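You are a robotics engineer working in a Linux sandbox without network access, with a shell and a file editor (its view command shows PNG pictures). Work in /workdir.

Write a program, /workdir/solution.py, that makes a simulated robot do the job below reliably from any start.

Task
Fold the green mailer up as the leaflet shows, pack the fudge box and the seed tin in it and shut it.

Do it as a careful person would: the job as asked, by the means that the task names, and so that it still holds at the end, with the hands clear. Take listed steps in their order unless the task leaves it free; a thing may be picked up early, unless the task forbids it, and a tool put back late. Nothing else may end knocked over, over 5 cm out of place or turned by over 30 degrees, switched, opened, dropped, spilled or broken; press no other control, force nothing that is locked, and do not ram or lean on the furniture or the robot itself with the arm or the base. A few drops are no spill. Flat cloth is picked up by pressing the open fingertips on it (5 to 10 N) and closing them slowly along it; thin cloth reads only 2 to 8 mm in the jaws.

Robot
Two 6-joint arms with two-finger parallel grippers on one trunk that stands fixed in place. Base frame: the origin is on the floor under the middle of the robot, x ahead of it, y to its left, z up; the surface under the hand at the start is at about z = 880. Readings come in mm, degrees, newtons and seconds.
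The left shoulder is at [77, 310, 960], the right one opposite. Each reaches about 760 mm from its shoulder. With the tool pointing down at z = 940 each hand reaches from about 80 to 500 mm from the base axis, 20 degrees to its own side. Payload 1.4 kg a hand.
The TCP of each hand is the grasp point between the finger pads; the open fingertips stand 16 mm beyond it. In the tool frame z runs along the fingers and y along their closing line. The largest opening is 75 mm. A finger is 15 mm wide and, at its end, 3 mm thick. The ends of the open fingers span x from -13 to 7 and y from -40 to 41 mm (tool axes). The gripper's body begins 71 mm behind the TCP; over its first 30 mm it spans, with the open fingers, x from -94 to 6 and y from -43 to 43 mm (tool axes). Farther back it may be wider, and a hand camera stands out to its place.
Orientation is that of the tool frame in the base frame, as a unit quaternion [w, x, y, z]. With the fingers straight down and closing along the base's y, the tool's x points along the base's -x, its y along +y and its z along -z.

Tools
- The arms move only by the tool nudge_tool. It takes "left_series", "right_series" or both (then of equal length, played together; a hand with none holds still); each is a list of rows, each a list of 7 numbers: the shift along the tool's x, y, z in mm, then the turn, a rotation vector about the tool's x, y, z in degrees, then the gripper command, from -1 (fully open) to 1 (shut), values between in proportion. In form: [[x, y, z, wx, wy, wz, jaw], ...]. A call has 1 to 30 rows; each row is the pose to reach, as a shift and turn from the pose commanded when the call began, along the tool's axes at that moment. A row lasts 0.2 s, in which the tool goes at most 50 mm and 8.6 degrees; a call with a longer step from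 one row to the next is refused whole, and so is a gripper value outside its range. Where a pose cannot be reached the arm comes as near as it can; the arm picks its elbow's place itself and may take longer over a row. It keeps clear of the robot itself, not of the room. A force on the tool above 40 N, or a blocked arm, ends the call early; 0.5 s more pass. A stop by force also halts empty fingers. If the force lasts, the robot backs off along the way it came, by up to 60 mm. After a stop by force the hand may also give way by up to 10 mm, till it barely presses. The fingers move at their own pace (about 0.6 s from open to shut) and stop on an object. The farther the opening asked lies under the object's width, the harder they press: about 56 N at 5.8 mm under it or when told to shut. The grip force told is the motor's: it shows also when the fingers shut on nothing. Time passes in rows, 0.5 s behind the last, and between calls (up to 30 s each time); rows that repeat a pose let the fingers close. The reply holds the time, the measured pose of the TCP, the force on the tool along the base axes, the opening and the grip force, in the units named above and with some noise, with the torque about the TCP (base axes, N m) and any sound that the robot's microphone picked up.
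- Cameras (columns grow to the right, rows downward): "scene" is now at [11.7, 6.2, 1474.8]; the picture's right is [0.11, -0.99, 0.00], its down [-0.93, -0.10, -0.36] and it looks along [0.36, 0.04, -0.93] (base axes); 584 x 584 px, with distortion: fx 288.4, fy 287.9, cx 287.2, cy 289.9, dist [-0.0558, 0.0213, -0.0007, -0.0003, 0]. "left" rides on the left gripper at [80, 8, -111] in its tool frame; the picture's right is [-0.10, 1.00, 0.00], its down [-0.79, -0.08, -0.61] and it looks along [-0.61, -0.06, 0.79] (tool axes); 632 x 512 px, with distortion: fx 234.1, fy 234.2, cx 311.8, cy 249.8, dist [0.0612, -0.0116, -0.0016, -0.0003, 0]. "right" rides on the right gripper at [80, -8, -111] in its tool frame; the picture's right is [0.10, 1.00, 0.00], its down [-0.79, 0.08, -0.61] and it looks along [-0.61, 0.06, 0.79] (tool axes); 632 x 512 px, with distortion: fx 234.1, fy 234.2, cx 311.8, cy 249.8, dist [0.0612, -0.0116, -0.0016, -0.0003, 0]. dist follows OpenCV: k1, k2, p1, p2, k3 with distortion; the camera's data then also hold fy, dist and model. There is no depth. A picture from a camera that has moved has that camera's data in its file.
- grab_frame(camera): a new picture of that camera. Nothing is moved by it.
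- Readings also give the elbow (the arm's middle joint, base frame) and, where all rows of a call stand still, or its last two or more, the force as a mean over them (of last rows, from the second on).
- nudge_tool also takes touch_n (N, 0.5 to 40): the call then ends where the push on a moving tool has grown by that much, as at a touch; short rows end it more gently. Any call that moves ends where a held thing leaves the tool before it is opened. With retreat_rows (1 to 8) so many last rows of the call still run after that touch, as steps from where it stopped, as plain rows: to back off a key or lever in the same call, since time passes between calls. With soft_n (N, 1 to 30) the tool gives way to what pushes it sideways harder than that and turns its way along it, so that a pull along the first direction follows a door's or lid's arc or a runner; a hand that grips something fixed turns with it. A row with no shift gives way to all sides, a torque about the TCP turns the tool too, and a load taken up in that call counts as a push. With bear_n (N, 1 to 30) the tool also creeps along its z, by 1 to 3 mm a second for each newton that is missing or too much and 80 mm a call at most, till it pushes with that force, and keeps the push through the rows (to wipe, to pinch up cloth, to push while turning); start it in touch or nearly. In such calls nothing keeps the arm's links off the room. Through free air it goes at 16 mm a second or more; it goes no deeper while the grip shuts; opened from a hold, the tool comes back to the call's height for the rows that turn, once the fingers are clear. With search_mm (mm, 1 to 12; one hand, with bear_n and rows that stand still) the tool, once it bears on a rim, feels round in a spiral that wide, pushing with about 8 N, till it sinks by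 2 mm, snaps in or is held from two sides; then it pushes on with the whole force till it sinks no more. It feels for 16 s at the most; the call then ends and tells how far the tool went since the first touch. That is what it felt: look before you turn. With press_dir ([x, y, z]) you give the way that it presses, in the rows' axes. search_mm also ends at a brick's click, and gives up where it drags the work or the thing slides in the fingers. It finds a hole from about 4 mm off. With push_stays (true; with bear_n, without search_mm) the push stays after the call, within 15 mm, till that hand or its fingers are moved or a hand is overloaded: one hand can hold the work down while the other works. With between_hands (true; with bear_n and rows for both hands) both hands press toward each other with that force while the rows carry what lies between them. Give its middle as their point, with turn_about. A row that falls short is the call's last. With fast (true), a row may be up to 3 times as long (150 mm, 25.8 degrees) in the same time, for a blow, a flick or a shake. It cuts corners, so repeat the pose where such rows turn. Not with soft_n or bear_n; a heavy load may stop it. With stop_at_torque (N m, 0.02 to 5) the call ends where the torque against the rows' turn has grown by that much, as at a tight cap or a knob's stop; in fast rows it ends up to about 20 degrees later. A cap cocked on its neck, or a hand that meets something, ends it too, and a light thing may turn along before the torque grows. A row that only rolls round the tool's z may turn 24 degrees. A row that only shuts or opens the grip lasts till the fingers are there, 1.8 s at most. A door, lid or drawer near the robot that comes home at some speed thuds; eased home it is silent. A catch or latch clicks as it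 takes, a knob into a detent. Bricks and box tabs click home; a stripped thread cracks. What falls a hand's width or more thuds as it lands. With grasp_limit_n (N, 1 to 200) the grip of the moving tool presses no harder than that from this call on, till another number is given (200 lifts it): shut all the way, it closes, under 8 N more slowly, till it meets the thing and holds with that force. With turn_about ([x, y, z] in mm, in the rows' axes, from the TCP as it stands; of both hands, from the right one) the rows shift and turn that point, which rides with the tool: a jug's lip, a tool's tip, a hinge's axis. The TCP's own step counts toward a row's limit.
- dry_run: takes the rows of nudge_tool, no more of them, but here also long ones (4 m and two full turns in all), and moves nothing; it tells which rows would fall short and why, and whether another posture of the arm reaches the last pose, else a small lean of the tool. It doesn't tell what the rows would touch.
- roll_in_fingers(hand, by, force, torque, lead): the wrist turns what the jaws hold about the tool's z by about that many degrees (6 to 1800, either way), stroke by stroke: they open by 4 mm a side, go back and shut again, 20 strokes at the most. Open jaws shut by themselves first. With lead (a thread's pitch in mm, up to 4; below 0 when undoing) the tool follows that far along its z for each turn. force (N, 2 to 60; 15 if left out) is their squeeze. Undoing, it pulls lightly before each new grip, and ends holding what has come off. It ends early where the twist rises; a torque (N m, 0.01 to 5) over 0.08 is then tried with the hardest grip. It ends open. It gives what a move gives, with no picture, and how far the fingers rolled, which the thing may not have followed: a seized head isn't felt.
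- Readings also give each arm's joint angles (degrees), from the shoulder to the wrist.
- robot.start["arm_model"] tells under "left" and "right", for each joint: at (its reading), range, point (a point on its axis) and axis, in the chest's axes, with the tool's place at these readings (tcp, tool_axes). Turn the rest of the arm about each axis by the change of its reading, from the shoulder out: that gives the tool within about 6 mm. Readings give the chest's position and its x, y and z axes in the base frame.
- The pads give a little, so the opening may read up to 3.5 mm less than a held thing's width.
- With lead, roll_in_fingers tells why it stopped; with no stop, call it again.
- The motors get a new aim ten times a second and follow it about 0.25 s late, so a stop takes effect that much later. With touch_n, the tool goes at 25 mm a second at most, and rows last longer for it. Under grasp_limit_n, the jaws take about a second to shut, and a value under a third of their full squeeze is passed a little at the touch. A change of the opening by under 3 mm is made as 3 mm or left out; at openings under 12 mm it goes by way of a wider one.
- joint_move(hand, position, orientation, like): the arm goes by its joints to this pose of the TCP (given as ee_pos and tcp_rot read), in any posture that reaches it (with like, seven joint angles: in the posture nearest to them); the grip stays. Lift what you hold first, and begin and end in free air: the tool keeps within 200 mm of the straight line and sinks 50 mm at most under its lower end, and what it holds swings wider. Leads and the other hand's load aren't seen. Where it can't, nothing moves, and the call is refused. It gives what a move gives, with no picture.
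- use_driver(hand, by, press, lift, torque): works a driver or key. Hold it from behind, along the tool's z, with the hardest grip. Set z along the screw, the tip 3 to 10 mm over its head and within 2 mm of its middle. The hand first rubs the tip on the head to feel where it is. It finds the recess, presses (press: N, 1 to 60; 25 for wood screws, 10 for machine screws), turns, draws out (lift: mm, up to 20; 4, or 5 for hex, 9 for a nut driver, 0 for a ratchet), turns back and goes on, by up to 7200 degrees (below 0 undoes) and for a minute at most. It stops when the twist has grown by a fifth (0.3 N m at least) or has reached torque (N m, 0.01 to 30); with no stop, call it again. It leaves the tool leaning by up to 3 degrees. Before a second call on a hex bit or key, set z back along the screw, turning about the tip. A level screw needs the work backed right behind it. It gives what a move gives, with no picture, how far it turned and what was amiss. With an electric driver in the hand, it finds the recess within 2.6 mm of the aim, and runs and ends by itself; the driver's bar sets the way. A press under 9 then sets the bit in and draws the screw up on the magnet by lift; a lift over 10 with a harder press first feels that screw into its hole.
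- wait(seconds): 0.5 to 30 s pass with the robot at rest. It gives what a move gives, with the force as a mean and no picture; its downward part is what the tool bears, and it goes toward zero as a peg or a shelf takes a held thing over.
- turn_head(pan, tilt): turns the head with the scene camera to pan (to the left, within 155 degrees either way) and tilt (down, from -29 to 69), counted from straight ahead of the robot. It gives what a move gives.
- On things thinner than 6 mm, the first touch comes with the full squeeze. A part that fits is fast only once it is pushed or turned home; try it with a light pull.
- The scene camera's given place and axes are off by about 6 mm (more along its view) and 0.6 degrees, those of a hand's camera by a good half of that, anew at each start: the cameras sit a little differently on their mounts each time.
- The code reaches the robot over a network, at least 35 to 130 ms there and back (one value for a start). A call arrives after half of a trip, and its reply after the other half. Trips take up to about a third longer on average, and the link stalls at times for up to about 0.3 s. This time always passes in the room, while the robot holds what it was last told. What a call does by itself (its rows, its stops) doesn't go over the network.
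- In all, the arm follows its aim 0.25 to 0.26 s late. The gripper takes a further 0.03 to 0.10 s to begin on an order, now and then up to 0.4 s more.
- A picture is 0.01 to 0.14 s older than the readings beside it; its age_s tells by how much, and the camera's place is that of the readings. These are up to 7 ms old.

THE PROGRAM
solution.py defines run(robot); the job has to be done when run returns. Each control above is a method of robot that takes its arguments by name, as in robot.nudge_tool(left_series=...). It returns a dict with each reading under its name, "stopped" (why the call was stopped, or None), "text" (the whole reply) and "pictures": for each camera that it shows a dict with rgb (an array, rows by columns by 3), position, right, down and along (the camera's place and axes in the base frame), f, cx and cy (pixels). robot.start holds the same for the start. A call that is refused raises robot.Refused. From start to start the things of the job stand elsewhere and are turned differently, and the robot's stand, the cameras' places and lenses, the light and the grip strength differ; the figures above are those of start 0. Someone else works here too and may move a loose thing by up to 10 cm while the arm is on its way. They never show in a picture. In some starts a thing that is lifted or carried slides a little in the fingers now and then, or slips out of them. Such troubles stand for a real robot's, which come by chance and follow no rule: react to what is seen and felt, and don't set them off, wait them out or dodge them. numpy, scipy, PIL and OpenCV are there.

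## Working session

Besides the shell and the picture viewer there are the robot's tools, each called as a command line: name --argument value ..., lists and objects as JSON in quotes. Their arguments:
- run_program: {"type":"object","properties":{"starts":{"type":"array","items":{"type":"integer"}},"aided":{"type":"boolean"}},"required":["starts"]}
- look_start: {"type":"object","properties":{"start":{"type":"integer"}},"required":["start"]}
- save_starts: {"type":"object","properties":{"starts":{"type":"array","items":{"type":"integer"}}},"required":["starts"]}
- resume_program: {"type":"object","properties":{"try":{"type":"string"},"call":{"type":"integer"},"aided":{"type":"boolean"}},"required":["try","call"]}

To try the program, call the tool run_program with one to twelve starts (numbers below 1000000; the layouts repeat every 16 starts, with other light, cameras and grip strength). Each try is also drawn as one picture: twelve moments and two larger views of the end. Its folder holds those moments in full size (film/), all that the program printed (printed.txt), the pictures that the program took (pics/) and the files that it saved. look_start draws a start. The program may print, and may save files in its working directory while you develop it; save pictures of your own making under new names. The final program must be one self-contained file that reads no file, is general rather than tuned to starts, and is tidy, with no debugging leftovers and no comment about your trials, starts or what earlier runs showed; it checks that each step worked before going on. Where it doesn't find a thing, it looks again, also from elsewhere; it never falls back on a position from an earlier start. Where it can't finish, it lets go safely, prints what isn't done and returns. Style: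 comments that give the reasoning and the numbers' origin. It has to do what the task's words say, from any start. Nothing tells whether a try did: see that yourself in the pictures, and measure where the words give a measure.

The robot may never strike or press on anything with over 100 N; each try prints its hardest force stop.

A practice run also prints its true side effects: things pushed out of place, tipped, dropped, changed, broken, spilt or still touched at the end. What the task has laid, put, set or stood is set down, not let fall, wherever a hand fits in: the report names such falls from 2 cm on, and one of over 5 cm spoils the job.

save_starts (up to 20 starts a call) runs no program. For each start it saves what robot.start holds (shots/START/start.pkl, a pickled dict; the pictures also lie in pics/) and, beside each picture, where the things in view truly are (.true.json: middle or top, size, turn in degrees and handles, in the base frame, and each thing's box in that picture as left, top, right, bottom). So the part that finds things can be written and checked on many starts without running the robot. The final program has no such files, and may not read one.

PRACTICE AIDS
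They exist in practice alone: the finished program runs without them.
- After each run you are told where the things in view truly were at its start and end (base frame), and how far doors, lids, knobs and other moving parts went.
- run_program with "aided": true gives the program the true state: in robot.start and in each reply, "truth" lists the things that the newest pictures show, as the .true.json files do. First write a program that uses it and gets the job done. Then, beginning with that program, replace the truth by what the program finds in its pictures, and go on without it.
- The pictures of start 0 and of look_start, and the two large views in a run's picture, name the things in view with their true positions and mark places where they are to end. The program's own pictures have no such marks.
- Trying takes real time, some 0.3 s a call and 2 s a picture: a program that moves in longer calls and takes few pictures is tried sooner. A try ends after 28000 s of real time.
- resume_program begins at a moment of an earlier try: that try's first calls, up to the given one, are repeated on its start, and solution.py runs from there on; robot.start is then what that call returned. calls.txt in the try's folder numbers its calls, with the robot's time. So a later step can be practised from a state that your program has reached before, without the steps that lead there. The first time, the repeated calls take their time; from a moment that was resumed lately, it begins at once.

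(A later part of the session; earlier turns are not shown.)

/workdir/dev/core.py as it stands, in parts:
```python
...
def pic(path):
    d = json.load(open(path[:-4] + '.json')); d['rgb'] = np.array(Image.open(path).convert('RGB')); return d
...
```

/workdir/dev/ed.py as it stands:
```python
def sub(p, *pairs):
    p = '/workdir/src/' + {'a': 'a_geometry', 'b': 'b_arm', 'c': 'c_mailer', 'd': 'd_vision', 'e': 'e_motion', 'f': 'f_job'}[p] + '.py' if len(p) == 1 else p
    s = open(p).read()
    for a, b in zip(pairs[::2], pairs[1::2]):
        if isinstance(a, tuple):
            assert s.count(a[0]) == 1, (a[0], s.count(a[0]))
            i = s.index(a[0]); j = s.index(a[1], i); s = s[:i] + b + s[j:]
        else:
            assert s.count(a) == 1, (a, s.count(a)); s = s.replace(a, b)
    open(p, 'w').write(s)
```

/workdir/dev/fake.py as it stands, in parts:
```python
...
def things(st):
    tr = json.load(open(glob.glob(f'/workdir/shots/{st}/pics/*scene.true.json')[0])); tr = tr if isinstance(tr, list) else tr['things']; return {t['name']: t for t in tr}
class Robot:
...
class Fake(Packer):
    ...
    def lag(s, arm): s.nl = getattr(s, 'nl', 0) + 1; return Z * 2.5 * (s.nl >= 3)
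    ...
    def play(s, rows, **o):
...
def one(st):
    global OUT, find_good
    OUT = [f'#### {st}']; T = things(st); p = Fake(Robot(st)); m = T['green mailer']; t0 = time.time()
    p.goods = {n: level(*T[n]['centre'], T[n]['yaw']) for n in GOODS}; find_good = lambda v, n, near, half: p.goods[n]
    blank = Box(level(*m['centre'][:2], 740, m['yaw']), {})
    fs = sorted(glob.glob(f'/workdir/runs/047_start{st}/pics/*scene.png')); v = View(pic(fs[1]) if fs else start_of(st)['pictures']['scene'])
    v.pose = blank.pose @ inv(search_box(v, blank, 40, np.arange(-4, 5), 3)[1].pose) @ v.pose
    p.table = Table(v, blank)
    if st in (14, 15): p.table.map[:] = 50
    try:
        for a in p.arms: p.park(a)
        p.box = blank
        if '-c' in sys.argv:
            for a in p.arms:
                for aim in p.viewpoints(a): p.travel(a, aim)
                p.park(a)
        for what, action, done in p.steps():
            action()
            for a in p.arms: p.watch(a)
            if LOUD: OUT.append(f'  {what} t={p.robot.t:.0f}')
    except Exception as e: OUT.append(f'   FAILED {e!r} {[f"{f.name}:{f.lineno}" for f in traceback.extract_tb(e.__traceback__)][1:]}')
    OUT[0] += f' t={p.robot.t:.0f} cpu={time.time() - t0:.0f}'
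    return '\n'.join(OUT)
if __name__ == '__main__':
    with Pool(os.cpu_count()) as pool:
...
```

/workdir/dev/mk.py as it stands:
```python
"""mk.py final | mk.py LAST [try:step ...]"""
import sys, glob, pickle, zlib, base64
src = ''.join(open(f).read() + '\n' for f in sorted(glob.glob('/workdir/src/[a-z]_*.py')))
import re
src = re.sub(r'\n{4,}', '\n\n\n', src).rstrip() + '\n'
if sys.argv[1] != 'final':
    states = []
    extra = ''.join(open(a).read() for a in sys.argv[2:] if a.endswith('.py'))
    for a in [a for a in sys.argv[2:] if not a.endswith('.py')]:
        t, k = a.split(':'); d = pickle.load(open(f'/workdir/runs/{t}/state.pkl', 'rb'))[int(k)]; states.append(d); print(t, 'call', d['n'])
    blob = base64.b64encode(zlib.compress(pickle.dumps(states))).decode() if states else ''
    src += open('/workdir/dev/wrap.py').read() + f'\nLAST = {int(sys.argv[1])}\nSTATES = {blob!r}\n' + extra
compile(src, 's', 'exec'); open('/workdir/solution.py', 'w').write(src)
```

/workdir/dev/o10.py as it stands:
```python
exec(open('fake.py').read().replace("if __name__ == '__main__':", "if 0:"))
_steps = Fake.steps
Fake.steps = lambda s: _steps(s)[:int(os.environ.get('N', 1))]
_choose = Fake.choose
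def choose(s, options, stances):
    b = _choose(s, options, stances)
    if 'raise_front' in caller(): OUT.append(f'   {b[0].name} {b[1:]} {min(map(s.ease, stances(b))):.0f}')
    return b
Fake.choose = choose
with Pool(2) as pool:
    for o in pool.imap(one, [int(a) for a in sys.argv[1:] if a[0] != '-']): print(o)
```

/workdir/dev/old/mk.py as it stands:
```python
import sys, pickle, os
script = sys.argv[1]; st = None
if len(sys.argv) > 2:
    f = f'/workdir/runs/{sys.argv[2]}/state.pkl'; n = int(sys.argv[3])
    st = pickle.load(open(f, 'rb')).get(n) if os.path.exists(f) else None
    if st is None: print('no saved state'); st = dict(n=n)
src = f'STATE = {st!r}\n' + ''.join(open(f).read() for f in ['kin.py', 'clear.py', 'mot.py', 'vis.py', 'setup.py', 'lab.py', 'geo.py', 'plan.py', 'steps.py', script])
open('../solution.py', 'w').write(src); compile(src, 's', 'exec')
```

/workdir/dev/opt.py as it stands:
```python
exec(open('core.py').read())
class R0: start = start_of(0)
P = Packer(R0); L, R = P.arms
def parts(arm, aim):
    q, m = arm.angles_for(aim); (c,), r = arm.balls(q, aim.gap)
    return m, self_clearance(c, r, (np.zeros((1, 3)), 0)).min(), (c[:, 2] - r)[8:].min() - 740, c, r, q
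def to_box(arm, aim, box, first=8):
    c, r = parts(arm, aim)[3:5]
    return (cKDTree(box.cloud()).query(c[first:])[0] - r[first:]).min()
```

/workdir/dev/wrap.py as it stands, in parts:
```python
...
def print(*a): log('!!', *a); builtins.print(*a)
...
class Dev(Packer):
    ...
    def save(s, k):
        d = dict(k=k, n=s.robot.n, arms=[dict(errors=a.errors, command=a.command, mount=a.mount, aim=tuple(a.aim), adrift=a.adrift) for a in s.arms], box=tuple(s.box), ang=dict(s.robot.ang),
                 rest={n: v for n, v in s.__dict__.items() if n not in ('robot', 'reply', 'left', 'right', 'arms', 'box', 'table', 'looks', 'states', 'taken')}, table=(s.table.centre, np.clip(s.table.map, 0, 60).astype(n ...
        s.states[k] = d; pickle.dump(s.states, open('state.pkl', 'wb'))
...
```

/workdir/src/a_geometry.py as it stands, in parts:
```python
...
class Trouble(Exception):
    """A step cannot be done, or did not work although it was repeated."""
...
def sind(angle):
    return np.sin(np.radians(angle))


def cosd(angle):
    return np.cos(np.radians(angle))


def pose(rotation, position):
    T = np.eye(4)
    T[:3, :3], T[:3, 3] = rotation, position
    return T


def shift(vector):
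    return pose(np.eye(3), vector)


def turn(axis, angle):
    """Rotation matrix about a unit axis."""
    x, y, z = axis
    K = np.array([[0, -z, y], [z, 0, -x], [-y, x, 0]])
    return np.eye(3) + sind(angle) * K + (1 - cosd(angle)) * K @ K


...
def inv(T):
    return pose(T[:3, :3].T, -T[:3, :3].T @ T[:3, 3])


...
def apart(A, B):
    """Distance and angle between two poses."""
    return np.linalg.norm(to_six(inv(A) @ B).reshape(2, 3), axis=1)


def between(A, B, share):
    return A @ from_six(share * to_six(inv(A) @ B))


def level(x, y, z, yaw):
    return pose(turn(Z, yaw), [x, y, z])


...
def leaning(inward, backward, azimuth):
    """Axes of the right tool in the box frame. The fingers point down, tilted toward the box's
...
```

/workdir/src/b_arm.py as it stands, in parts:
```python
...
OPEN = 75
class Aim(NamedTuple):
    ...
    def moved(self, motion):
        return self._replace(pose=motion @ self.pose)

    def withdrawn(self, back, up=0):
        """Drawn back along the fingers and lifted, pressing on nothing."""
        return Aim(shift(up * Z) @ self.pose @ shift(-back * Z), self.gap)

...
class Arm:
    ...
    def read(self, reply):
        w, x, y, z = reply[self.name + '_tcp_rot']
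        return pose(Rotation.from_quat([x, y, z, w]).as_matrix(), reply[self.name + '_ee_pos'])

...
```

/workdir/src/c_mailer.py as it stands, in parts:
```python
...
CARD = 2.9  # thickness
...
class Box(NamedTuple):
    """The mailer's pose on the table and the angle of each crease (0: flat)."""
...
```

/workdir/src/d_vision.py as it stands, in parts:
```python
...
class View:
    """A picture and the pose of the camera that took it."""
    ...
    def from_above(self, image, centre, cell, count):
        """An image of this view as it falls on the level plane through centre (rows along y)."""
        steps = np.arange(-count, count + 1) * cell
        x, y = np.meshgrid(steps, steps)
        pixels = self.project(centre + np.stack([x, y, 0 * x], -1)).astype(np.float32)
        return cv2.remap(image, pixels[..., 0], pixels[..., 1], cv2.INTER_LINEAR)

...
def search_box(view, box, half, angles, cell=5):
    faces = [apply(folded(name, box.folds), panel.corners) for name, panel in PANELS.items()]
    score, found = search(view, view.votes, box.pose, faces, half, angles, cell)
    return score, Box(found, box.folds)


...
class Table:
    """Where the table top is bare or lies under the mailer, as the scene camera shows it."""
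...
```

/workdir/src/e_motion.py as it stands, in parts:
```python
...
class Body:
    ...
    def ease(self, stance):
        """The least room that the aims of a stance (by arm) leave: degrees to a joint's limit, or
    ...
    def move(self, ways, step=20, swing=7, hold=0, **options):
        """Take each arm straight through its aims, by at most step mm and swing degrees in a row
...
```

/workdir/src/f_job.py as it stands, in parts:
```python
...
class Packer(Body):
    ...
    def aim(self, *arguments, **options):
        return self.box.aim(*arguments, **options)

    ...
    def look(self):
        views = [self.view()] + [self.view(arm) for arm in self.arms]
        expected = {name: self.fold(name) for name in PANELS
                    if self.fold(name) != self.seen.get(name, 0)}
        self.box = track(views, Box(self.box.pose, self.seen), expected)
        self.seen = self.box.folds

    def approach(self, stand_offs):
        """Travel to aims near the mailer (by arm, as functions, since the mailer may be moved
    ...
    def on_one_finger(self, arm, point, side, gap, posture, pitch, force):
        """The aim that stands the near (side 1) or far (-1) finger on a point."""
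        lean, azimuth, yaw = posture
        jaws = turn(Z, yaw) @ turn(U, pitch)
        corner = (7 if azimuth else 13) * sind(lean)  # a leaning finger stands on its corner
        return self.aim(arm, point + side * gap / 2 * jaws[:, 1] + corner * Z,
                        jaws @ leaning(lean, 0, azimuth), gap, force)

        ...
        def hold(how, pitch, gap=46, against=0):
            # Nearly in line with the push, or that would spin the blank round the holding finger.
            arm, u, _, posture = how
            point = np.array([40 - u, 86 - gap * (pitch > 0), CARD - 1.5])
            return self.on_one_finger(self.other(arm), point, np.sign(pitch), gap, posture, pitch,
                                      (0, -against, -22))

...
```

View /tmp/v.png

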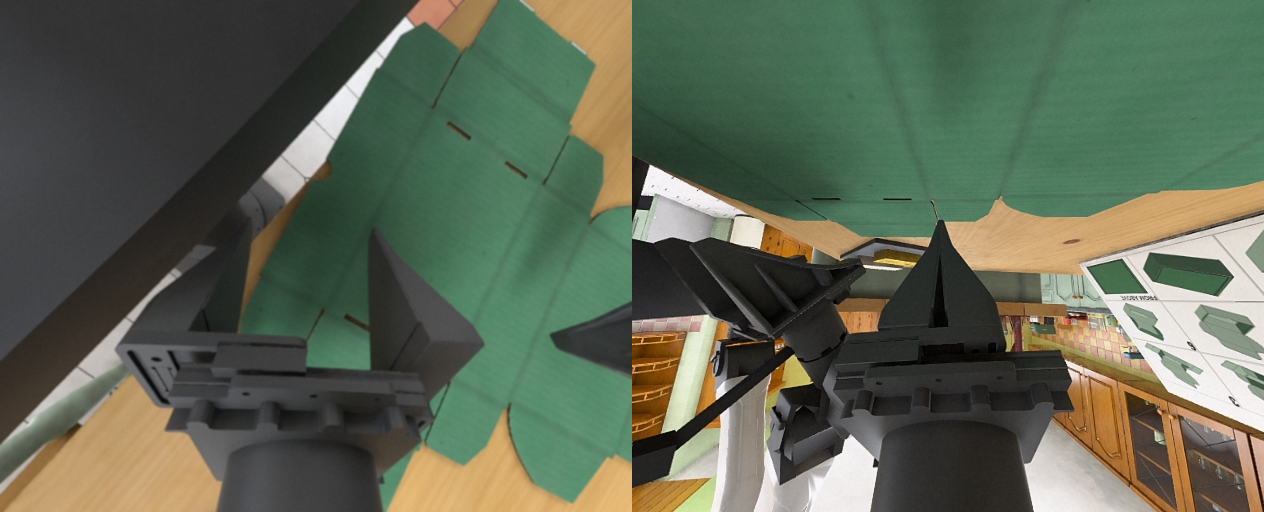

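```bash
cd /workdir/dev; export OMP_NUM_THREADS=1 OPENBLAS_NUM_THREADS=1; cat > o13.py <<'EOF'
exec(open('opt.py').read())
from multiprocessing import Pool
import sys
LAY = {0:(352,92,-76),1:(369,151,-92),2:(428,110,-31),3:(331,84,-59),4:(484,166,-62),5:(310,138,-79),6:(430,118,-112),7:(334,149,-77),8:(329,183,-98),10:(365,118,-105),11:(336,166,-106),12:(440,82,-68),13:(466,216,-88),14:(367,2,-93),15:(346,95,-83)}
def on_arc(how, angle, force=10, off=0, drop=0, hinge=-66.5):
    arm, u, posture = how
    radius = np.interp(angle, [40, 80], [131 + hinge, 53])
    point = np.array([u, hinge - radius * cosd(angle) - off, radius * sind(angle) - drop])
    toward = np.array([0, sind(max(angle, 90)), cosd(max(angle, 90))])
    pitch = np.interp(angle, [50, 150], [6, 25])
    return P.on_one_finger(arm, point, 1, np.interp(angle, [33, 68], [OPEN, 22]), posture, pitch, force * toward)
def one(st):
    P.box = Box(level(*LAY[st][:2], 740, LAY[st][2]), {}); F = {}
    for arm in (L, R):
        for u, lean, az, yaw in product((40, 80), (-28, -15, 0, 15, 28, 40, 46), (0, 180), (-40, -25, 0, 25, 40)):
            if (az == 0) == (lean > 15): continue
            how = arm, u, (lean, az, yaw)
            ps = [parts(arm, on_arc(how, *a)) for a in ((0, 0, 9, -45), (0, 0, 9, 5), (32, 10, 0, 0, 66.5), (36,), (68, 7), (155,))]
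            F[arm.name[0], u, lean, az, yaw] = np.min([p[:3] for p in ps], 0) - [5, 0, 0]
    return F
if __name__ == '__main__':
    with Pool(2) as pool: r = dict(zip(LAY, pool.map(one, LAY)))
    for st, F in r.items():
        print(st, LAY[st], *[f'{k}{F[k].round().astype(int)}'.replace(' ', '').replace("'", '') if 0 else f"{k[0]} u{k[1]} l{k[2]} a{k[3]} y{k[4]} {F[k].round().astype(int)} |" for k in sorted(F, key=lambda k: -min(F[k].min(), 10) + abs(k[4]) / 20)[:4]])
EOF
python3 o13.py
```

```text
0 (352, 92, -76) r u40 l28 a180 y0 [45 13 60] | r u40 l40 a180 y0 [37 18 30] | r u40 l46 a180 y0 [34 21 14] | r u80 l28 a180 y0 [39 23 59] |
1 (369, 151, -92) l u40 l15 a0 y0 [14 19 57] | l u40 l28 a180 y0 [14 16 59] | l u40 l40 a180 y0 [13 17 29] | l u40 l46 a180 y0 [14 19 13] |
2 (428, 110, -31) l u40 l28 a180 y0 [42 12 61] | l u40 l46 a180 y0 [22 10 15] | r u40 l-28 a0 y0 [30 73 50] | r u40 l-15 a0 y0 [24 90 73] |
3 (331, 84, -59) r u40 l28 a180 y0 [39 13 59] | r u40 l40 a180 y0 [34 27 29] | r u40 l46 a180 y0 [32 33 13] | r u80 l15 a0 y0 [17 31 56] |
4 (484, 166, -62) l u40 l28 a180 y0 [ 34 101  59] | l u40 l40 a180 y0 [24 74 29] | l u40 l46 a180 y0 [21 58 13] | l u80 l28 a180 y0 [27 82 59] |
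5 (310, 138, -79) r u80 l46 a180 y40 [ 9 -5 14] | r u80 l46 a180 y25 [32 -9 14] | r u40 l46 a180 y40 [ 16 -13  14] | r u80 l46 a180 y0 [ 28 -16  14] |
6 (430, 118, -112) l u40 l-28 a0 y0 [13 74 48] | l u40 l-15 a0 y0 [21 80 72] | l u40 l0 a0 y0 [30 89 76] | l u40 l15 a0 y0 [ 35 102  55] |
7 (334, 149, -77) r u80 l46 a180 y0 [35 11 14] | r u40 l46 a180 y25 [33 10 14] | r u80 l40 a180 y25 [30 11 30] | r u80 l46 a180 y25 [27 19 14] |
8 (329, 183, -98) l u80 l15 a0 y0 [15 -4 57] | l u80 l0 a0 y0 [ 9 -8 77] | l u80 l-28 a0 y0 [ 5 -8 49] | l u40 l15 a0 y0 [10 -9 57] |
10 (365, 118, -105) l u40 l0 a0 y0 [17 24 77] | l u40 l15 a0 y0 [22 33 56] | l u40 l28 a180 y0 [20 27 58] | l u40 l40 a180 y0 [12 33 28] |
11 (336, 166, -106) l u80 l15 a0 y0 [22 15 56] | l u80 l0 a0 y0 [15  6 77] | l u80 l0 a0 y-25 [10  7 77] | l u80 l28 a180 y-25 [11  6 59] |
12 (440, 82, -68) l u40 l28 a180 y0 [33 70 59] | l u40 l40 a180 y0 [22 44 29] | l u40 l46 a180 y0 [18 27 14] | l u80 l28 a180 y0 [25 55 59] |
13 (466, 216, -88) l u40 l0 a0 y0 [ 18 107  76] | l u40 l15 a0 y0 [ 26 108  56] | l u40 l28 a180 y0 [ 23 107  58] | l u40 l40 a180 y0 [ 14 107  28] |
14 (367, 2, -93) l u40 l28 a180 y0 [29 14 59] | l u40 l40 a180 y0 [21 16 29] | l u40 l46 a180 y0 [18 18 14] | l u80 l28 a180 y0 [24 16 59] |
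15 (346, 95, -83) r u40 l46 a180 y25 [34 14 14] | r u80 l40 a180 y25 [30 12 29] | r u80 l46 a180 y25 [27 19 13] | r u80 l46 a180 y0 [25  8 14] |
```

```bash
cd /workdir; for d in runs/047_* runs/048_*; do echo $d $(stat -c %y $d/solution.py $d/film.png | cut -c12-19) $(tail -1 $d/calls.txt); done
```

```text
runs/047_start0 22:55:49 00:00:00 110 133.5 s grab_frame
runs/047_start1 22:54:54 00:00:00 110 126.0 s grab_frame
runs/047_start10 22:56:43 00:00:00 110 124.8 s grab_frame
runs/047_start12 22:55:51 00:00:00 110 130.5 s grab_frame
runs/047_start13 22:54:54 00:00:00 105 121.4 s grab_frame
runs/047_start2 22:55:44 00:00:00 105 118.6 s grab_frame
runs/047_start3 22:56:45 00:00:00 110 121.9 s grab_frame
runs/047_start4 22:54:55 00:00:00 100 117.5 s grab_frame
runs/047_start5 22:54:52 00:00:00 110 128.3 s grab_frame
runs/047_start6 22:56:52 00:00:00 110 137.3 s grab_frame
runs/047_start7 22:56:47 00:00:00 110 119.6 s grab_frame
runs/047_start8 22:55:50 00:00:00 110 128.1 s grab_frame
runs/048_start0 00:00:45 00:00:00 91 129.8 s grab_frame
runs/048_start5 00:00:38 00:00:00 88 119.5 s grab_frame
```

```bash
cd /workdir/dev; export OMP_NUM_THREADS=1 OPENBLAS_NUM_THREADS=1; python3 - <<'EOF'
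from ed import sub
sub('e', '''    def choose(self, options, stances):
        """The first option whose stances leave ample room, or else the one that leaves most."""
        best, most = None, -5  # the balls are about 5 mm bigger than the hand
''', '''    def choose(self, options, stances, least=-5):
        """The first option whose stances leave ample room, or else the one that leaves most. The
        room may be a little below 0, because the balls are about 5 mm bigger than the hand."""
        best, most = None, least
''')
sub('f', '''    def free_site(self, x, y):''', '''    def feel_table(self, arm, aim):
        """How far below an aim the fingertip meets the table."""
        for drop in range(-2, 11, 3):
            self.move({arm: [aim.moved(shift(-drop * Z))]}, hold=1)
            if self.lag(arm)[2] > 2:
                return drop - self.lag(arm)[2]
        raise Trouble(f'the {arm.name} hand does not meet the table')

    def free_site(self, x, y):''',
'''    def hold_front(self, arm, site=None, reach=75):''', '''    def slide_blank(self):
        """Flat card gives the jaws no hold. But a finger in the notch between back ear and wing,
        on either side, takes the blank along the table."""
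        def in_notch(arm, box, out=0, drop=0, force=0):
            return box.aim(arm, (117 + out, 137 + out / 2, -drop), leaning(*posture), 0,
                           (-force, 0, -force / 2))

        site = Box(self.free_site(375, 130), {})
        for posture in (20, 10, -90), (35, 25, -90), (45, 45, -90):
            if min(self.ease({arm: in_notch(arm, box) for arm in self.arms})
                   for box in (self.box, site)) > 5:
                break
        self.approach({arm: lambda arm=arm: in_notch(arm, self.box, 30, -45) for arm in self.arms})
        drops = {arm: self.feel_table(arm, in_notch(arm, self.box, 30)) for arm in self.arms}
        count = int((apart(self.box.pose, site.pose) / [8, 2]).max()) + 2
        way = [Box(between(self.box.pose, site.pose, share), {}) for share in np.linspace(0, 1, count)]
        self.move({arm: [in_notch(arm, self.box, 0, drops[arm], 4)] for arm in self.arms}, step=10)
        self.play({arm: [in_notch(arm, box, 0, drops[arm], 4) for box in way] for arm in self.arms})
        self.box = site
        self.move({arm: [in_notch(arm, site, 12, -4), in_notch(arm, site, 25, -45)]
                   for arm in self.arms})
        self.look()

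    def hold_front(self, arm, site=None, reach=75):''',
('''        lean, azimuth, yaw = posture
        jaws''', '''    def raise_front'''), '''        lean, yaw = posture
        jaws = turn(Z, yaw) @ turn(U, pitch)
        # The finger is 15 mm wide, so it stands on a corner when it leans.
        return self.aim(arm, point + side * gap / 2 * jaws[:, 1] + 7 * sind(lean) * Z,
                        jaws @ leaning(lean, 0, 180), gap, force)

''',
('''        how = self.choose(
            [(arm, u, (lean, azimuth''', '''        arm, holder, start'''), '''        options = [(arm, u, (lean, yaw), posture) for yaw, lean, u, arm, posture
                   in product((0, 25, -25), (28, 40, 45), (40, 80), self.arms[::-1],
                              [(40, 0), (32, -30), (45, 30)])]
        try:
            how = self.choose(options, stances, least=4)
        except Trouble:
            self.slide_blank()
            how = self.choose(options, stances)
''',
('''        for drop in range(-2, 11, 3):
            self.move({arm: [on_arc(how, start''', '''        if flat:'''), '''        drop = self.feel_table(arm, on_arc(how, 0, 0, off=10)) if flat else 0
        self.move({arm: [on_arc(how, start, 0, off=10, drop=drop)]})
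''',
"on_arc(how, start, 0, off=9, drop=-45)", "on_arc(how, start, 0, off=10, drop=-45)", "((0, 0, 9, 5), -12, 0, 2)", "((0, 0, 10, 5), -12, 0, 2)")
EOF
N=1 python3 o10.py 0 1 2 3 4 5 6 7 8 10 11 12 13 14 15
```

```text
#### 0 t=3 cpu=1
   FAILED TypeError("choose() got an unexpected keyword argument 'least'") ['raise_front:268']
#### 1 t=4 cpu=1
   FAILED TypeError("choose() got an unexpected keyword argument 'least'") ['raise_front:268']
#### 2 t=3 cpu=0
   FAILED TypeError("choose() got an unexpected keyword argument 'least'") ['raise_front:268']
#### 3 t=4 cpu=1
   FAILED TypeError("choose() got an unexpected keyword argument 'least'") ['raise_front:268']
#### 4 t=3 cpu=0
   FAILED TypeError("choose() got an unexpected keyword argument 'least'") ['raise_front:268']
#### 5 t=4 cpu=1
   FAILED TypeError("choose() got an unexpected keyword argument 'least'") ['raise_front:268']
#### 6 t=3 cpu=1
   FAILED TypeError("choose() got an unexpected keyword argument 'least'") ['raise_front:268']
#### 7 t=4 cpu=0
   FAILED TypeError("choose() got an unexpected keyword argument 'least'") ['raise_front:268']
#### 8 t=4 cpu=0
   FAILED TypeError("choose() got an unexpected keyword argument 'least'") ['raise_front:268']
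#### 10 t=4 cpu=0
   FAILED TypeError("choose() got an unexpected keyword argument 'least'") ['raise_front:268']
#### 11 t=3 cpu=0
   FAILED TypeError("choose() got an unexpected keyword argument 'least'") ['raise_front:268']
#### 12 t=3 cpu=1
   FAILED TypeError("choose() got an unexpected keyword argument 'least'") ['raise_front:268']
#### 13 t=4 cpu=0
   FAILED TypeError("choose() got an unexpected keyword argument 'least'") ['raise_front:268']
#### 14 t=4 cpu=1
   FAILED TypeError("choose() got an unexpected keyword argument 'least'") ['raise_front:268']
#### 15 t=4 cpu=0
   FAILED TypeError("choose() got an unexpected keyword argument 'least'") ['raise_front:268']
```

```bash
cd /workdir/dev; export OMP_NUM_THREADS=1 OPENBLAS_NUM_THREADS=1; sed -i 's/def choose(s, options, stances):/def choose(s, options, stances, **k):/; s/_choose(s, options, stances)/_choose(s, options, stances, **k)/' o10.py; sed -i 's/s.nl = getattr(s, .nl., 0) + 1; return Z \* 2.5 \* (s.nl >= 3)/return Z * 2.5/' fake.py; N=1 python3 o10.py 0 1 2 3 4 5 6 7 8 10 11 12 13 14 15
```

```text
#### 0 t=44 cpu=2
   right (80, (40, -25), (40, 0)) 16
#### 1 t=56 cpu=3
   site [375. 140.] -90
   right (40, (45, 0), (40, 0)) 0
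   raise_front:292 {'arms': -3}
#### 2 t=44 cpu=1
   right (40, (28, -25), (45, 30)) 11
#### 3 t=45 cpu=1
   right (40, (28, 0), (45, 30)) 12
#### 4 t=43 cpu=1
   right (40, (40, -25), (40, 0)) 15
#### 5 t=57 cpu=3
   site [375. 130.] -90
   right (40, (45, 0), (40, 0)) 0
   raise_front:292 {'arms': -3}
#### 6 t=43 cpu=1
   left (40, (40, -25), (40, 0)) 12
#### 7 t=45 cpu=1
   right (80, (40, 0), (45, 30)) 7
#### 8 t=17 cpu=1
   site [325. 130.] -90
   FAILED Trouble('it is out of reach') ['raise_front:271', 'choose:6', 'choose:101']
#### 10 t=45 cpu=1
   left (40, (40, 0), (40, 0)) 11
#### 11 t=46 cpu=2
   left (80, (28, -25), (40, 0)) 11
#### 12 t=44 cpu=1
   right (40, (40, -25), (40, 0)) 17
#### 13 t=46 cpu=1
   right (80, (45, -25), (32, -30)) 5
   raise_front:292 {'arms': 1}
   raise_front:294 {'arms': -3}
   raise_front:297 {'arms': -3}
#### 14 t=59 cpu=3
   site [375. 130.] -90
   right (40, (45, 0), (40, 0)) 0
   raise_front:292 {'arms': -3}
#### 15 t=44 cpu=2
   right (40, (45, 0), (45, 30)) 5
```

```bash
cd /workdir/dev; export OMP_NUM_THREADS=1 OPENBLAS_NUM_THREADS=1; cat > o14.py <<'EOF'
exec(open('opt.py').read())
from multiprocessing import Pool
import sys
LAY = {0:(352,92,-76),1:(369,151,-92),2:(428,110,-31),3:(331,84,-59),4:(484,166,-62),6:(430,118,-112),7:(334,149,-77),10:(365,118,-105),11:(336,166,-106),12:(440,82,-68),13:(466,216,-88),14:(367,2,-93),15:(346,95,-83),
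 'A':(375,130,-90),'B':(345,183,-90),'C':(345,183,-100),'D':(335,130,-80), 'E':(345,150,-80), 'F':(360,130,-80)}
def one_finger(arm, point, side, gap, posture, pitch, force):
    lean, azimuth, yaw = posture
    jaws = turn(Z, yaw) @ turn(U, pitch)
    return P.aim(arm, point + side * gap / 2 * jaws[:, 1] + 7 * sind(lean) * Z, jaws @ leaning(lean, 0, azimuth), gap, force)
def on_arc(how, angle, force=10, off=0, drop=0, hinge=-66.5):
    arm, u, posture = how
    radius = np.interp(angle, [40, 80], [131 + hinge, 53])
    point = np.array([u, hinge - radius * cosd(angle) - off, radius * sind(angle) - drop])
    toward = np.array([0, sind(max(angle, 90)), cosd(max(angle, 90))])
    pitch = np.interp(angle, [50, 150], [6, 25])
    return one_finger(arm, point, 1, np.interp(angle, [33, 68], [OPEN, 22]), posture, pitch, force * toward)
def hold(arm, u, posture, pitch, gap=46, against=0):
    return one_finger(arm, np.array([u, 86 - gap * (pitch > 0), CARD - 1.5]), np.sign(pitch), gap, posture, pitch, (0, -against, -22))
def one(st):
    P.box = Box(level(*LAY[st][:2], 740, LAY[st][2]), {}); F = {}; H = {}
    for arm in (L, R):
        for u, (lean, az), yaw in product((40, 80), ((28, 180), (40, 180), (45, 180), (12, 0), (12, 180)), (-25, 0, 25)):
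            how = arm, u, (lean, az, yaw)
            ps = [parts(arm, on_arc(how, *a)) for a in ((0, 0, 10, -45), (0, 0, 10, 5), (32, 10, 0, 0, 66.5), (36,), (68, 7), (110, 7), (155, 11))]
            w = np.min([p[:3] for p in ps], 0) - [5, 0, 0]
            if w.min() > -5: F[arm.name[0], u, lean, az, yaw] = (w, ps)
        for u, (lean, az), yaw in product((0, -40), ((15, 0), (25, 0), (32, 180), (40, 180), (45, 180)), (-30, 0, 30)):
            aims = [hold(arm, u, (lean, az, yaw), *a) for a in ((8,), (-12, 0, 2), (-5, 0), (3,))]; ps = [parts(arm, a) for a in aims + [aims[2].withdrawn(0, 45)]]
            w = np.min([p[:3] for p in ps], 0) - [5, 0, 0]
            if w.min() > -3: H[arm.name[0], u, lean, az, yaw] = (w, ps)
    res = {}
    def room(ps, p):
        c = np.vstack([p[3] for p in ps]); r = np.concatenate([p[4] for p in ps])
        return (np.linalg.norm(c[:, None] - p[3], axis=2) - r[:, None] - p[4]).min() - 38
    for f, (wf, ps) in F.items():
        for h, (wh, p) in H.items():
            if h[0] == f[0] or h[1] + f[1] > 45: continue
            res[f, h] = min(min(room(ps[3:4], p[0]), room(ps[4:], p[3])), room(ps[:3], p[2]), wf.min(), wh.min())
    return res
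if __name__ == '__main__':
    with Pool(2) as pool: r = dict(zip(LAY, pool.map(one, LAY)))
    pickle.dump(r, open('o14.pkl', 'wb'))
    for st, res in r.items():
        best = lambda ok: [(*k[0], '|', *k[1][1:], int(res[k])) for k in sorted(filter(ok, res), key=lambda k: -min(res[k], 10) + abs(k[0][4]) / 20 + abs(k[1][4]) / 30)[:1]]
        print(st, LAY[st], str(best(lambda k: k[0][3] == 180 and k[1][3] == 180) + best(lambda k: k[0][3] == 180) + best(lambda k: 1)).replace(',', '').replace("'", ''))
EOF
python3 o14.py
```

```text
0 (352, 92, -76) [(r 40 40 180 0 | 0 45 180 0 10) (r 40 40 180 0 | 0 45 180 0 10) (r 40 40 180 0 | 0 45 180 0 10)]
1 (369, 151, -92) [(r 40 45 180 0 | 0 45 180 0 9) (r 40 45 180 0 | 0 45 180 0 9) (r 40 45 180 0 | 0 45 180 0 9)]
2 (428, 110, -31) [(r 40 28 180 -25 | 0 45 180 0 10) (r 40 28 180 -25 | 0 45 180 0 10) (r 40 28 180 -25 | 0 45 180 0 10)]
3 (331, 84, -59) [(r 40 28 180 0 | 0 45 180 0 12) (r 40 28 180 0 | 0 45 180 0 12) (r 40 28 180 0 | 0 45 180 0 12)]
4 (484, 166, -62) [(r 40 40 180 -25 | 0 40 180 0 14) (r 40 40 180 -25 | 0 40 180 0 14) (r 40 40 180 -25 | 0 40 180 0 14)]
6 (430, 118, -112) [(l 40 40 180 -25 | 0 40 180 0 11) (l 40 40 180 -25 | 0 40 180 0 11) (l 40 12 0 0 | 0 40 180 0 11)]
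7 (334, 149, -77) [(r 80 45 180 0 | -40 45 180 0 9) (r 80 45 180 0 | -40 45 180 0 9) (r 80 45 180 0 | -40 45 180 0 9)]
10 (365, 118, -105) [(l 40 40 180 0 | 0 40 180 0 11) (l 40 40 180 0 | 0 40 180 0 11) (l 40 40 180 0 | 0 40 180 0 11)]
11 (336, 166, -106) [(l 80 28 180 -25 | -40 40 180 0 5) (l 80 28 180 -25 | -40 40 180 0 5) (l 80 12 0 0 | -40 40 180 0 11)]
12 (440, 82, -68) [(r 40 40 180 -25 | 0 40 180 0 16) (r 40 40 180 -25 | 0 40 180 0 16) (r 40 40 180 -25 | 0 40 180 0 16)]
13 (466, 216, -88) [(r 40 45 180 -25 | 0 45 180 -30 6) (r 40 45 180 -25 | 0 45 180 -30 6) (r 40 45 180 -25 | 0 45 180 -30 6)]
14 (367, 2, -93) [(l 40 40 180 0 | 0 45 180 0 6) (l 40 40 180 0 | 0 45 180 0 6) (l 40 40 180 0 | 0 45 180 0 6)]
15 (346, 95, -83) [(r 80 45 180 0 | -40 45 180 0 7) (r 80 45 180 0 | -40 45 180 0 7) (r 80 45 180 0 | -40 45 180 0 7)]
A (375, 130, -90) [(r 40 45 180 0 | 0 45 180 0 8) (r 40 45 180 0 | 0 45 180 0 8) (r 40 45 180 0 | 0 45 180 0 8)]
B (345, 183, -90) [(r 80 45 180 25 | -40 40 180 30 -14) (r 80 45 180 25 | -40 40 180 30 -14) (r 80 45 180 25 | -40 40 180 30 -14)]
C (345, 183, -100) [(l 40 28 180 0 | 0 40 180 0 1) (l 40 28 180 0 | 0 40 180 0 1) (l 40 12 0 0 | 0 40 180 0 6)]
D (335, 130, -80) [(r 80 45 180 0 | -40 45 180 0 3) (r 80 45 180 0 | -40 45 180 0 3) (r 80 45 180 0 | -40 45 180 0 3)]
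E (345, 150, -80) [(r 80 45 180 0 | -40 45 180 0 10) (r 80 45 180 0 | -40 45 180 0 10) (r 80 45 180 0 | -40 45 180 0 10)]
F (360, 130, -80) [(r 80 45 180 0 | -40 45 180 0 10) (r 80 45 180 0 | -40 45 180 0 10) (r 80 45 180 0 | -40 45 180 0 10)]
```

```bash
cd /workdir/dev; export OMP_NUM_THREADS=1 OPENBLAS_NUM_THREADS=1; python3 - <<'EOF'
from ed import sub
sub('f', "[(40, 0), (32, -30), (45, 30)])]", "[(40, 0), (45, 0), (45, -30)])]",
"def free_site(self, x, y):", "def free_site(self, x, y, yaw=-90):",
"""The place nearest to x, y, with the lid pointing away from the robot, to which the
        mailer can be slid without meeting anything or leaving the table.""", """The place nearest to x, y and yaw (-90: the lid points away from the robot) to which
        the mailer can be slid without meeting anything or leaving the table.""",
"angle - 90)", "yaw + angle)", "self.free_site(375, 130)", "self.free_site(360, 120, -75)")
EOF
N=1 python3 o10.py 0 1 2 3 4 5 6 7 8 10 11 12 13 14 15
```

```text
#### 0 t=44 cpu=2
   right (40, (40, 0), (45, 0)) 10
#### 1 t=46 cpu=2
   right (40, (45, 0), (45, 0)) 9
#### 2 t=44 cpu=2
   right (40, (28, -25), (45, 0)) 11
#### 3 t=46 cpu=2
   right (40, (28, 0), (45, 0)) 12
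#### 4 t=43 cpu=1
   right (40, (40, -25), (40, 0)) 15
#### 5 t=58 cpu=3
   site [360. 120.] -75
   right (80, (40, 0), (45, 0)) 10
#### 6 t=43 cpu=1
   left (40, (40, -25), (40, 0)) 12
#### 7 t=45 cpu=1
   right (80, (45, 0), (45, 0)) 10
#### 8 t=59 cpu=4
   site [320. 150.] -75
   right (80, (45, 0), (40, 0)) 1
   travel:170<approach:34<raise_front:275 {'rplate': 1}
   feel_table:144<raise_front:280 {'rplate': 1}
   raise_front:281 {'rplate': 1}
#### 10 t=45 cpu=1
   left (40, (40, 0), (40, 0)) 11
#### 11 t=46 cpu=2
   left (80, (28, -25), (40, 0)) 11
#### 12 t=44 cpu=1
   right (40, (40, -25), (40, 0)) 17
#### 13 t=46 cpu=2
   right (40, (45, -25), (45, -30)) 6
#### 14 t=45 cpu=2
   left (40, (40, 0), (45, 0)) 7
#### 15 t=45 cpu=2
   right (80, (45, 0), (45, 0)) 10
```

```bash
cd /workdir/dev; export OMP_NUM_THREADS=1 OPENBLAS_NUM_THREADS=1; cat > o15.py <<'EOF'
exec(open('fake.py').read().replace("if __name__ == '__main__':", "if 0:"))
OUT=[]
ims=[]
for st in (8,3):
    T = things(st); p = Fake(Robot(st)); m = T['green mailer']
    blank = Box(level(*m['centre'][:2], 740, m['yaw']), {})
    fs = sorted(glob.glob(f'/workdir/runs/047_start{st}/pics/*scene.png')); v = View(pic(fs[1]))
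    v.pose = blank.pose @ inv(search_box(v, blank, 40, np.arange(-4, 5), 3)[1].pose) @ v.pose
    p.table = Table(v, blank); p.box = blank
    for yaw in (-60,-75,-90,-105,-115):
        for y in (40, 120, 200):
            try: p.free_site(360,y,yaw)
            except Trouble: OUT.append('none')
            print(st, y, yaw, OUT[-1])
    im = v.from_above(v.rgb, blank.pose[:3,3], 2, 300)
    mp = cv2.resize(p.table.map[30:-30,30:-30], (601,601)); im[(mp<9)&(mp>3)] = (255,0,255)
    ims.append(im.transpose(1,0,2)[::-1,::-1])
Image.fromarray(np.hstack(ims).astype(np.uint8)).save('/tmp/v.png')
EOF
python3 o15.py
```

```text
8 40 -60    site [320. 160.] -60
8 120 -60    site [320. 160.] -60
8 200 -60    site [320. 200.] -60
8 40 -75    site [320. 150.] -75
8 120 -75    site [320. 150.] -75
8 200 -75    site [320. 200.] -75
8 40 -90    site [330. 100.] -90
8 120 -90    site [330. 110.] -90
8 200 -90    site [320. 200.] -90
8 40 -105    site [330. 130.] -100
8 120 -105    site [330. 150.] -105
8 200 -105    site [330. 190.] -110
8 40 -115    site [330. 170.] -115
8 120 -115    site [330. 170.] -115
8 200 -115    site [330. 200.] -115
3 40 -60    site [340.  40.] -60
3 120 -60    site [350. 120.] -60
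3 200 -60    site [360. 220.] -60
3 40 -75    site [320.  40.] -75
3 120 -75    site [330. 130.] -75
3 200 -75    site [340. 240.] -75
3 40 -90    site [320.  80.] -90
3 120 -90    site [330. 140.] -90
3 200 -90    site [340. 240.] -90
3 40 -105    site [320. 110.] -105
3 120 -105    site [320. 120.] -105
3 200 -105    site [330. 230.] -105
3 40 -115    site [310.  90.] -115
3 120 -115    site [320. 180.] -115
3 200 -115    site [320. 200.] -115
```

View /tmp/v.png

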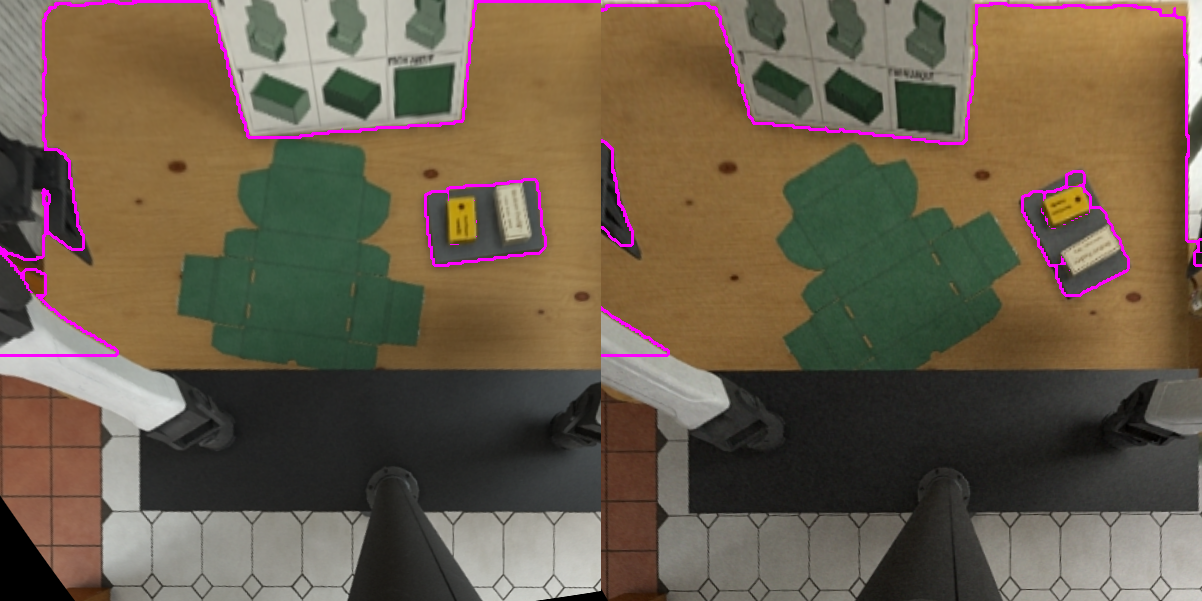

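```bash
cd /workdir/dev; export OMP_NUM_THREADS=1 OPENBLAS_NUM_THREADS=1; sed -i 's/self.free_site(360, 120, -75)/self.free_site(360, 120, -68)/' ../src/f_job.py; N=4 python3 o10.py 5 8; python3 mk.py 3
```

```text
#### 5 t=155 cpu=5
   site [360. 120.] -68
   right (40, (40, 0), (45, 0)) 12
   site [355. 130.] -90
   site [390. 130.] -90
#### 8 t=158 cpu=5
   site [320. 150.] -68
   right (80, (40, 0), (45, 0)) 13
   site [325. 150.] -90
   site [390. 180.] -90
```

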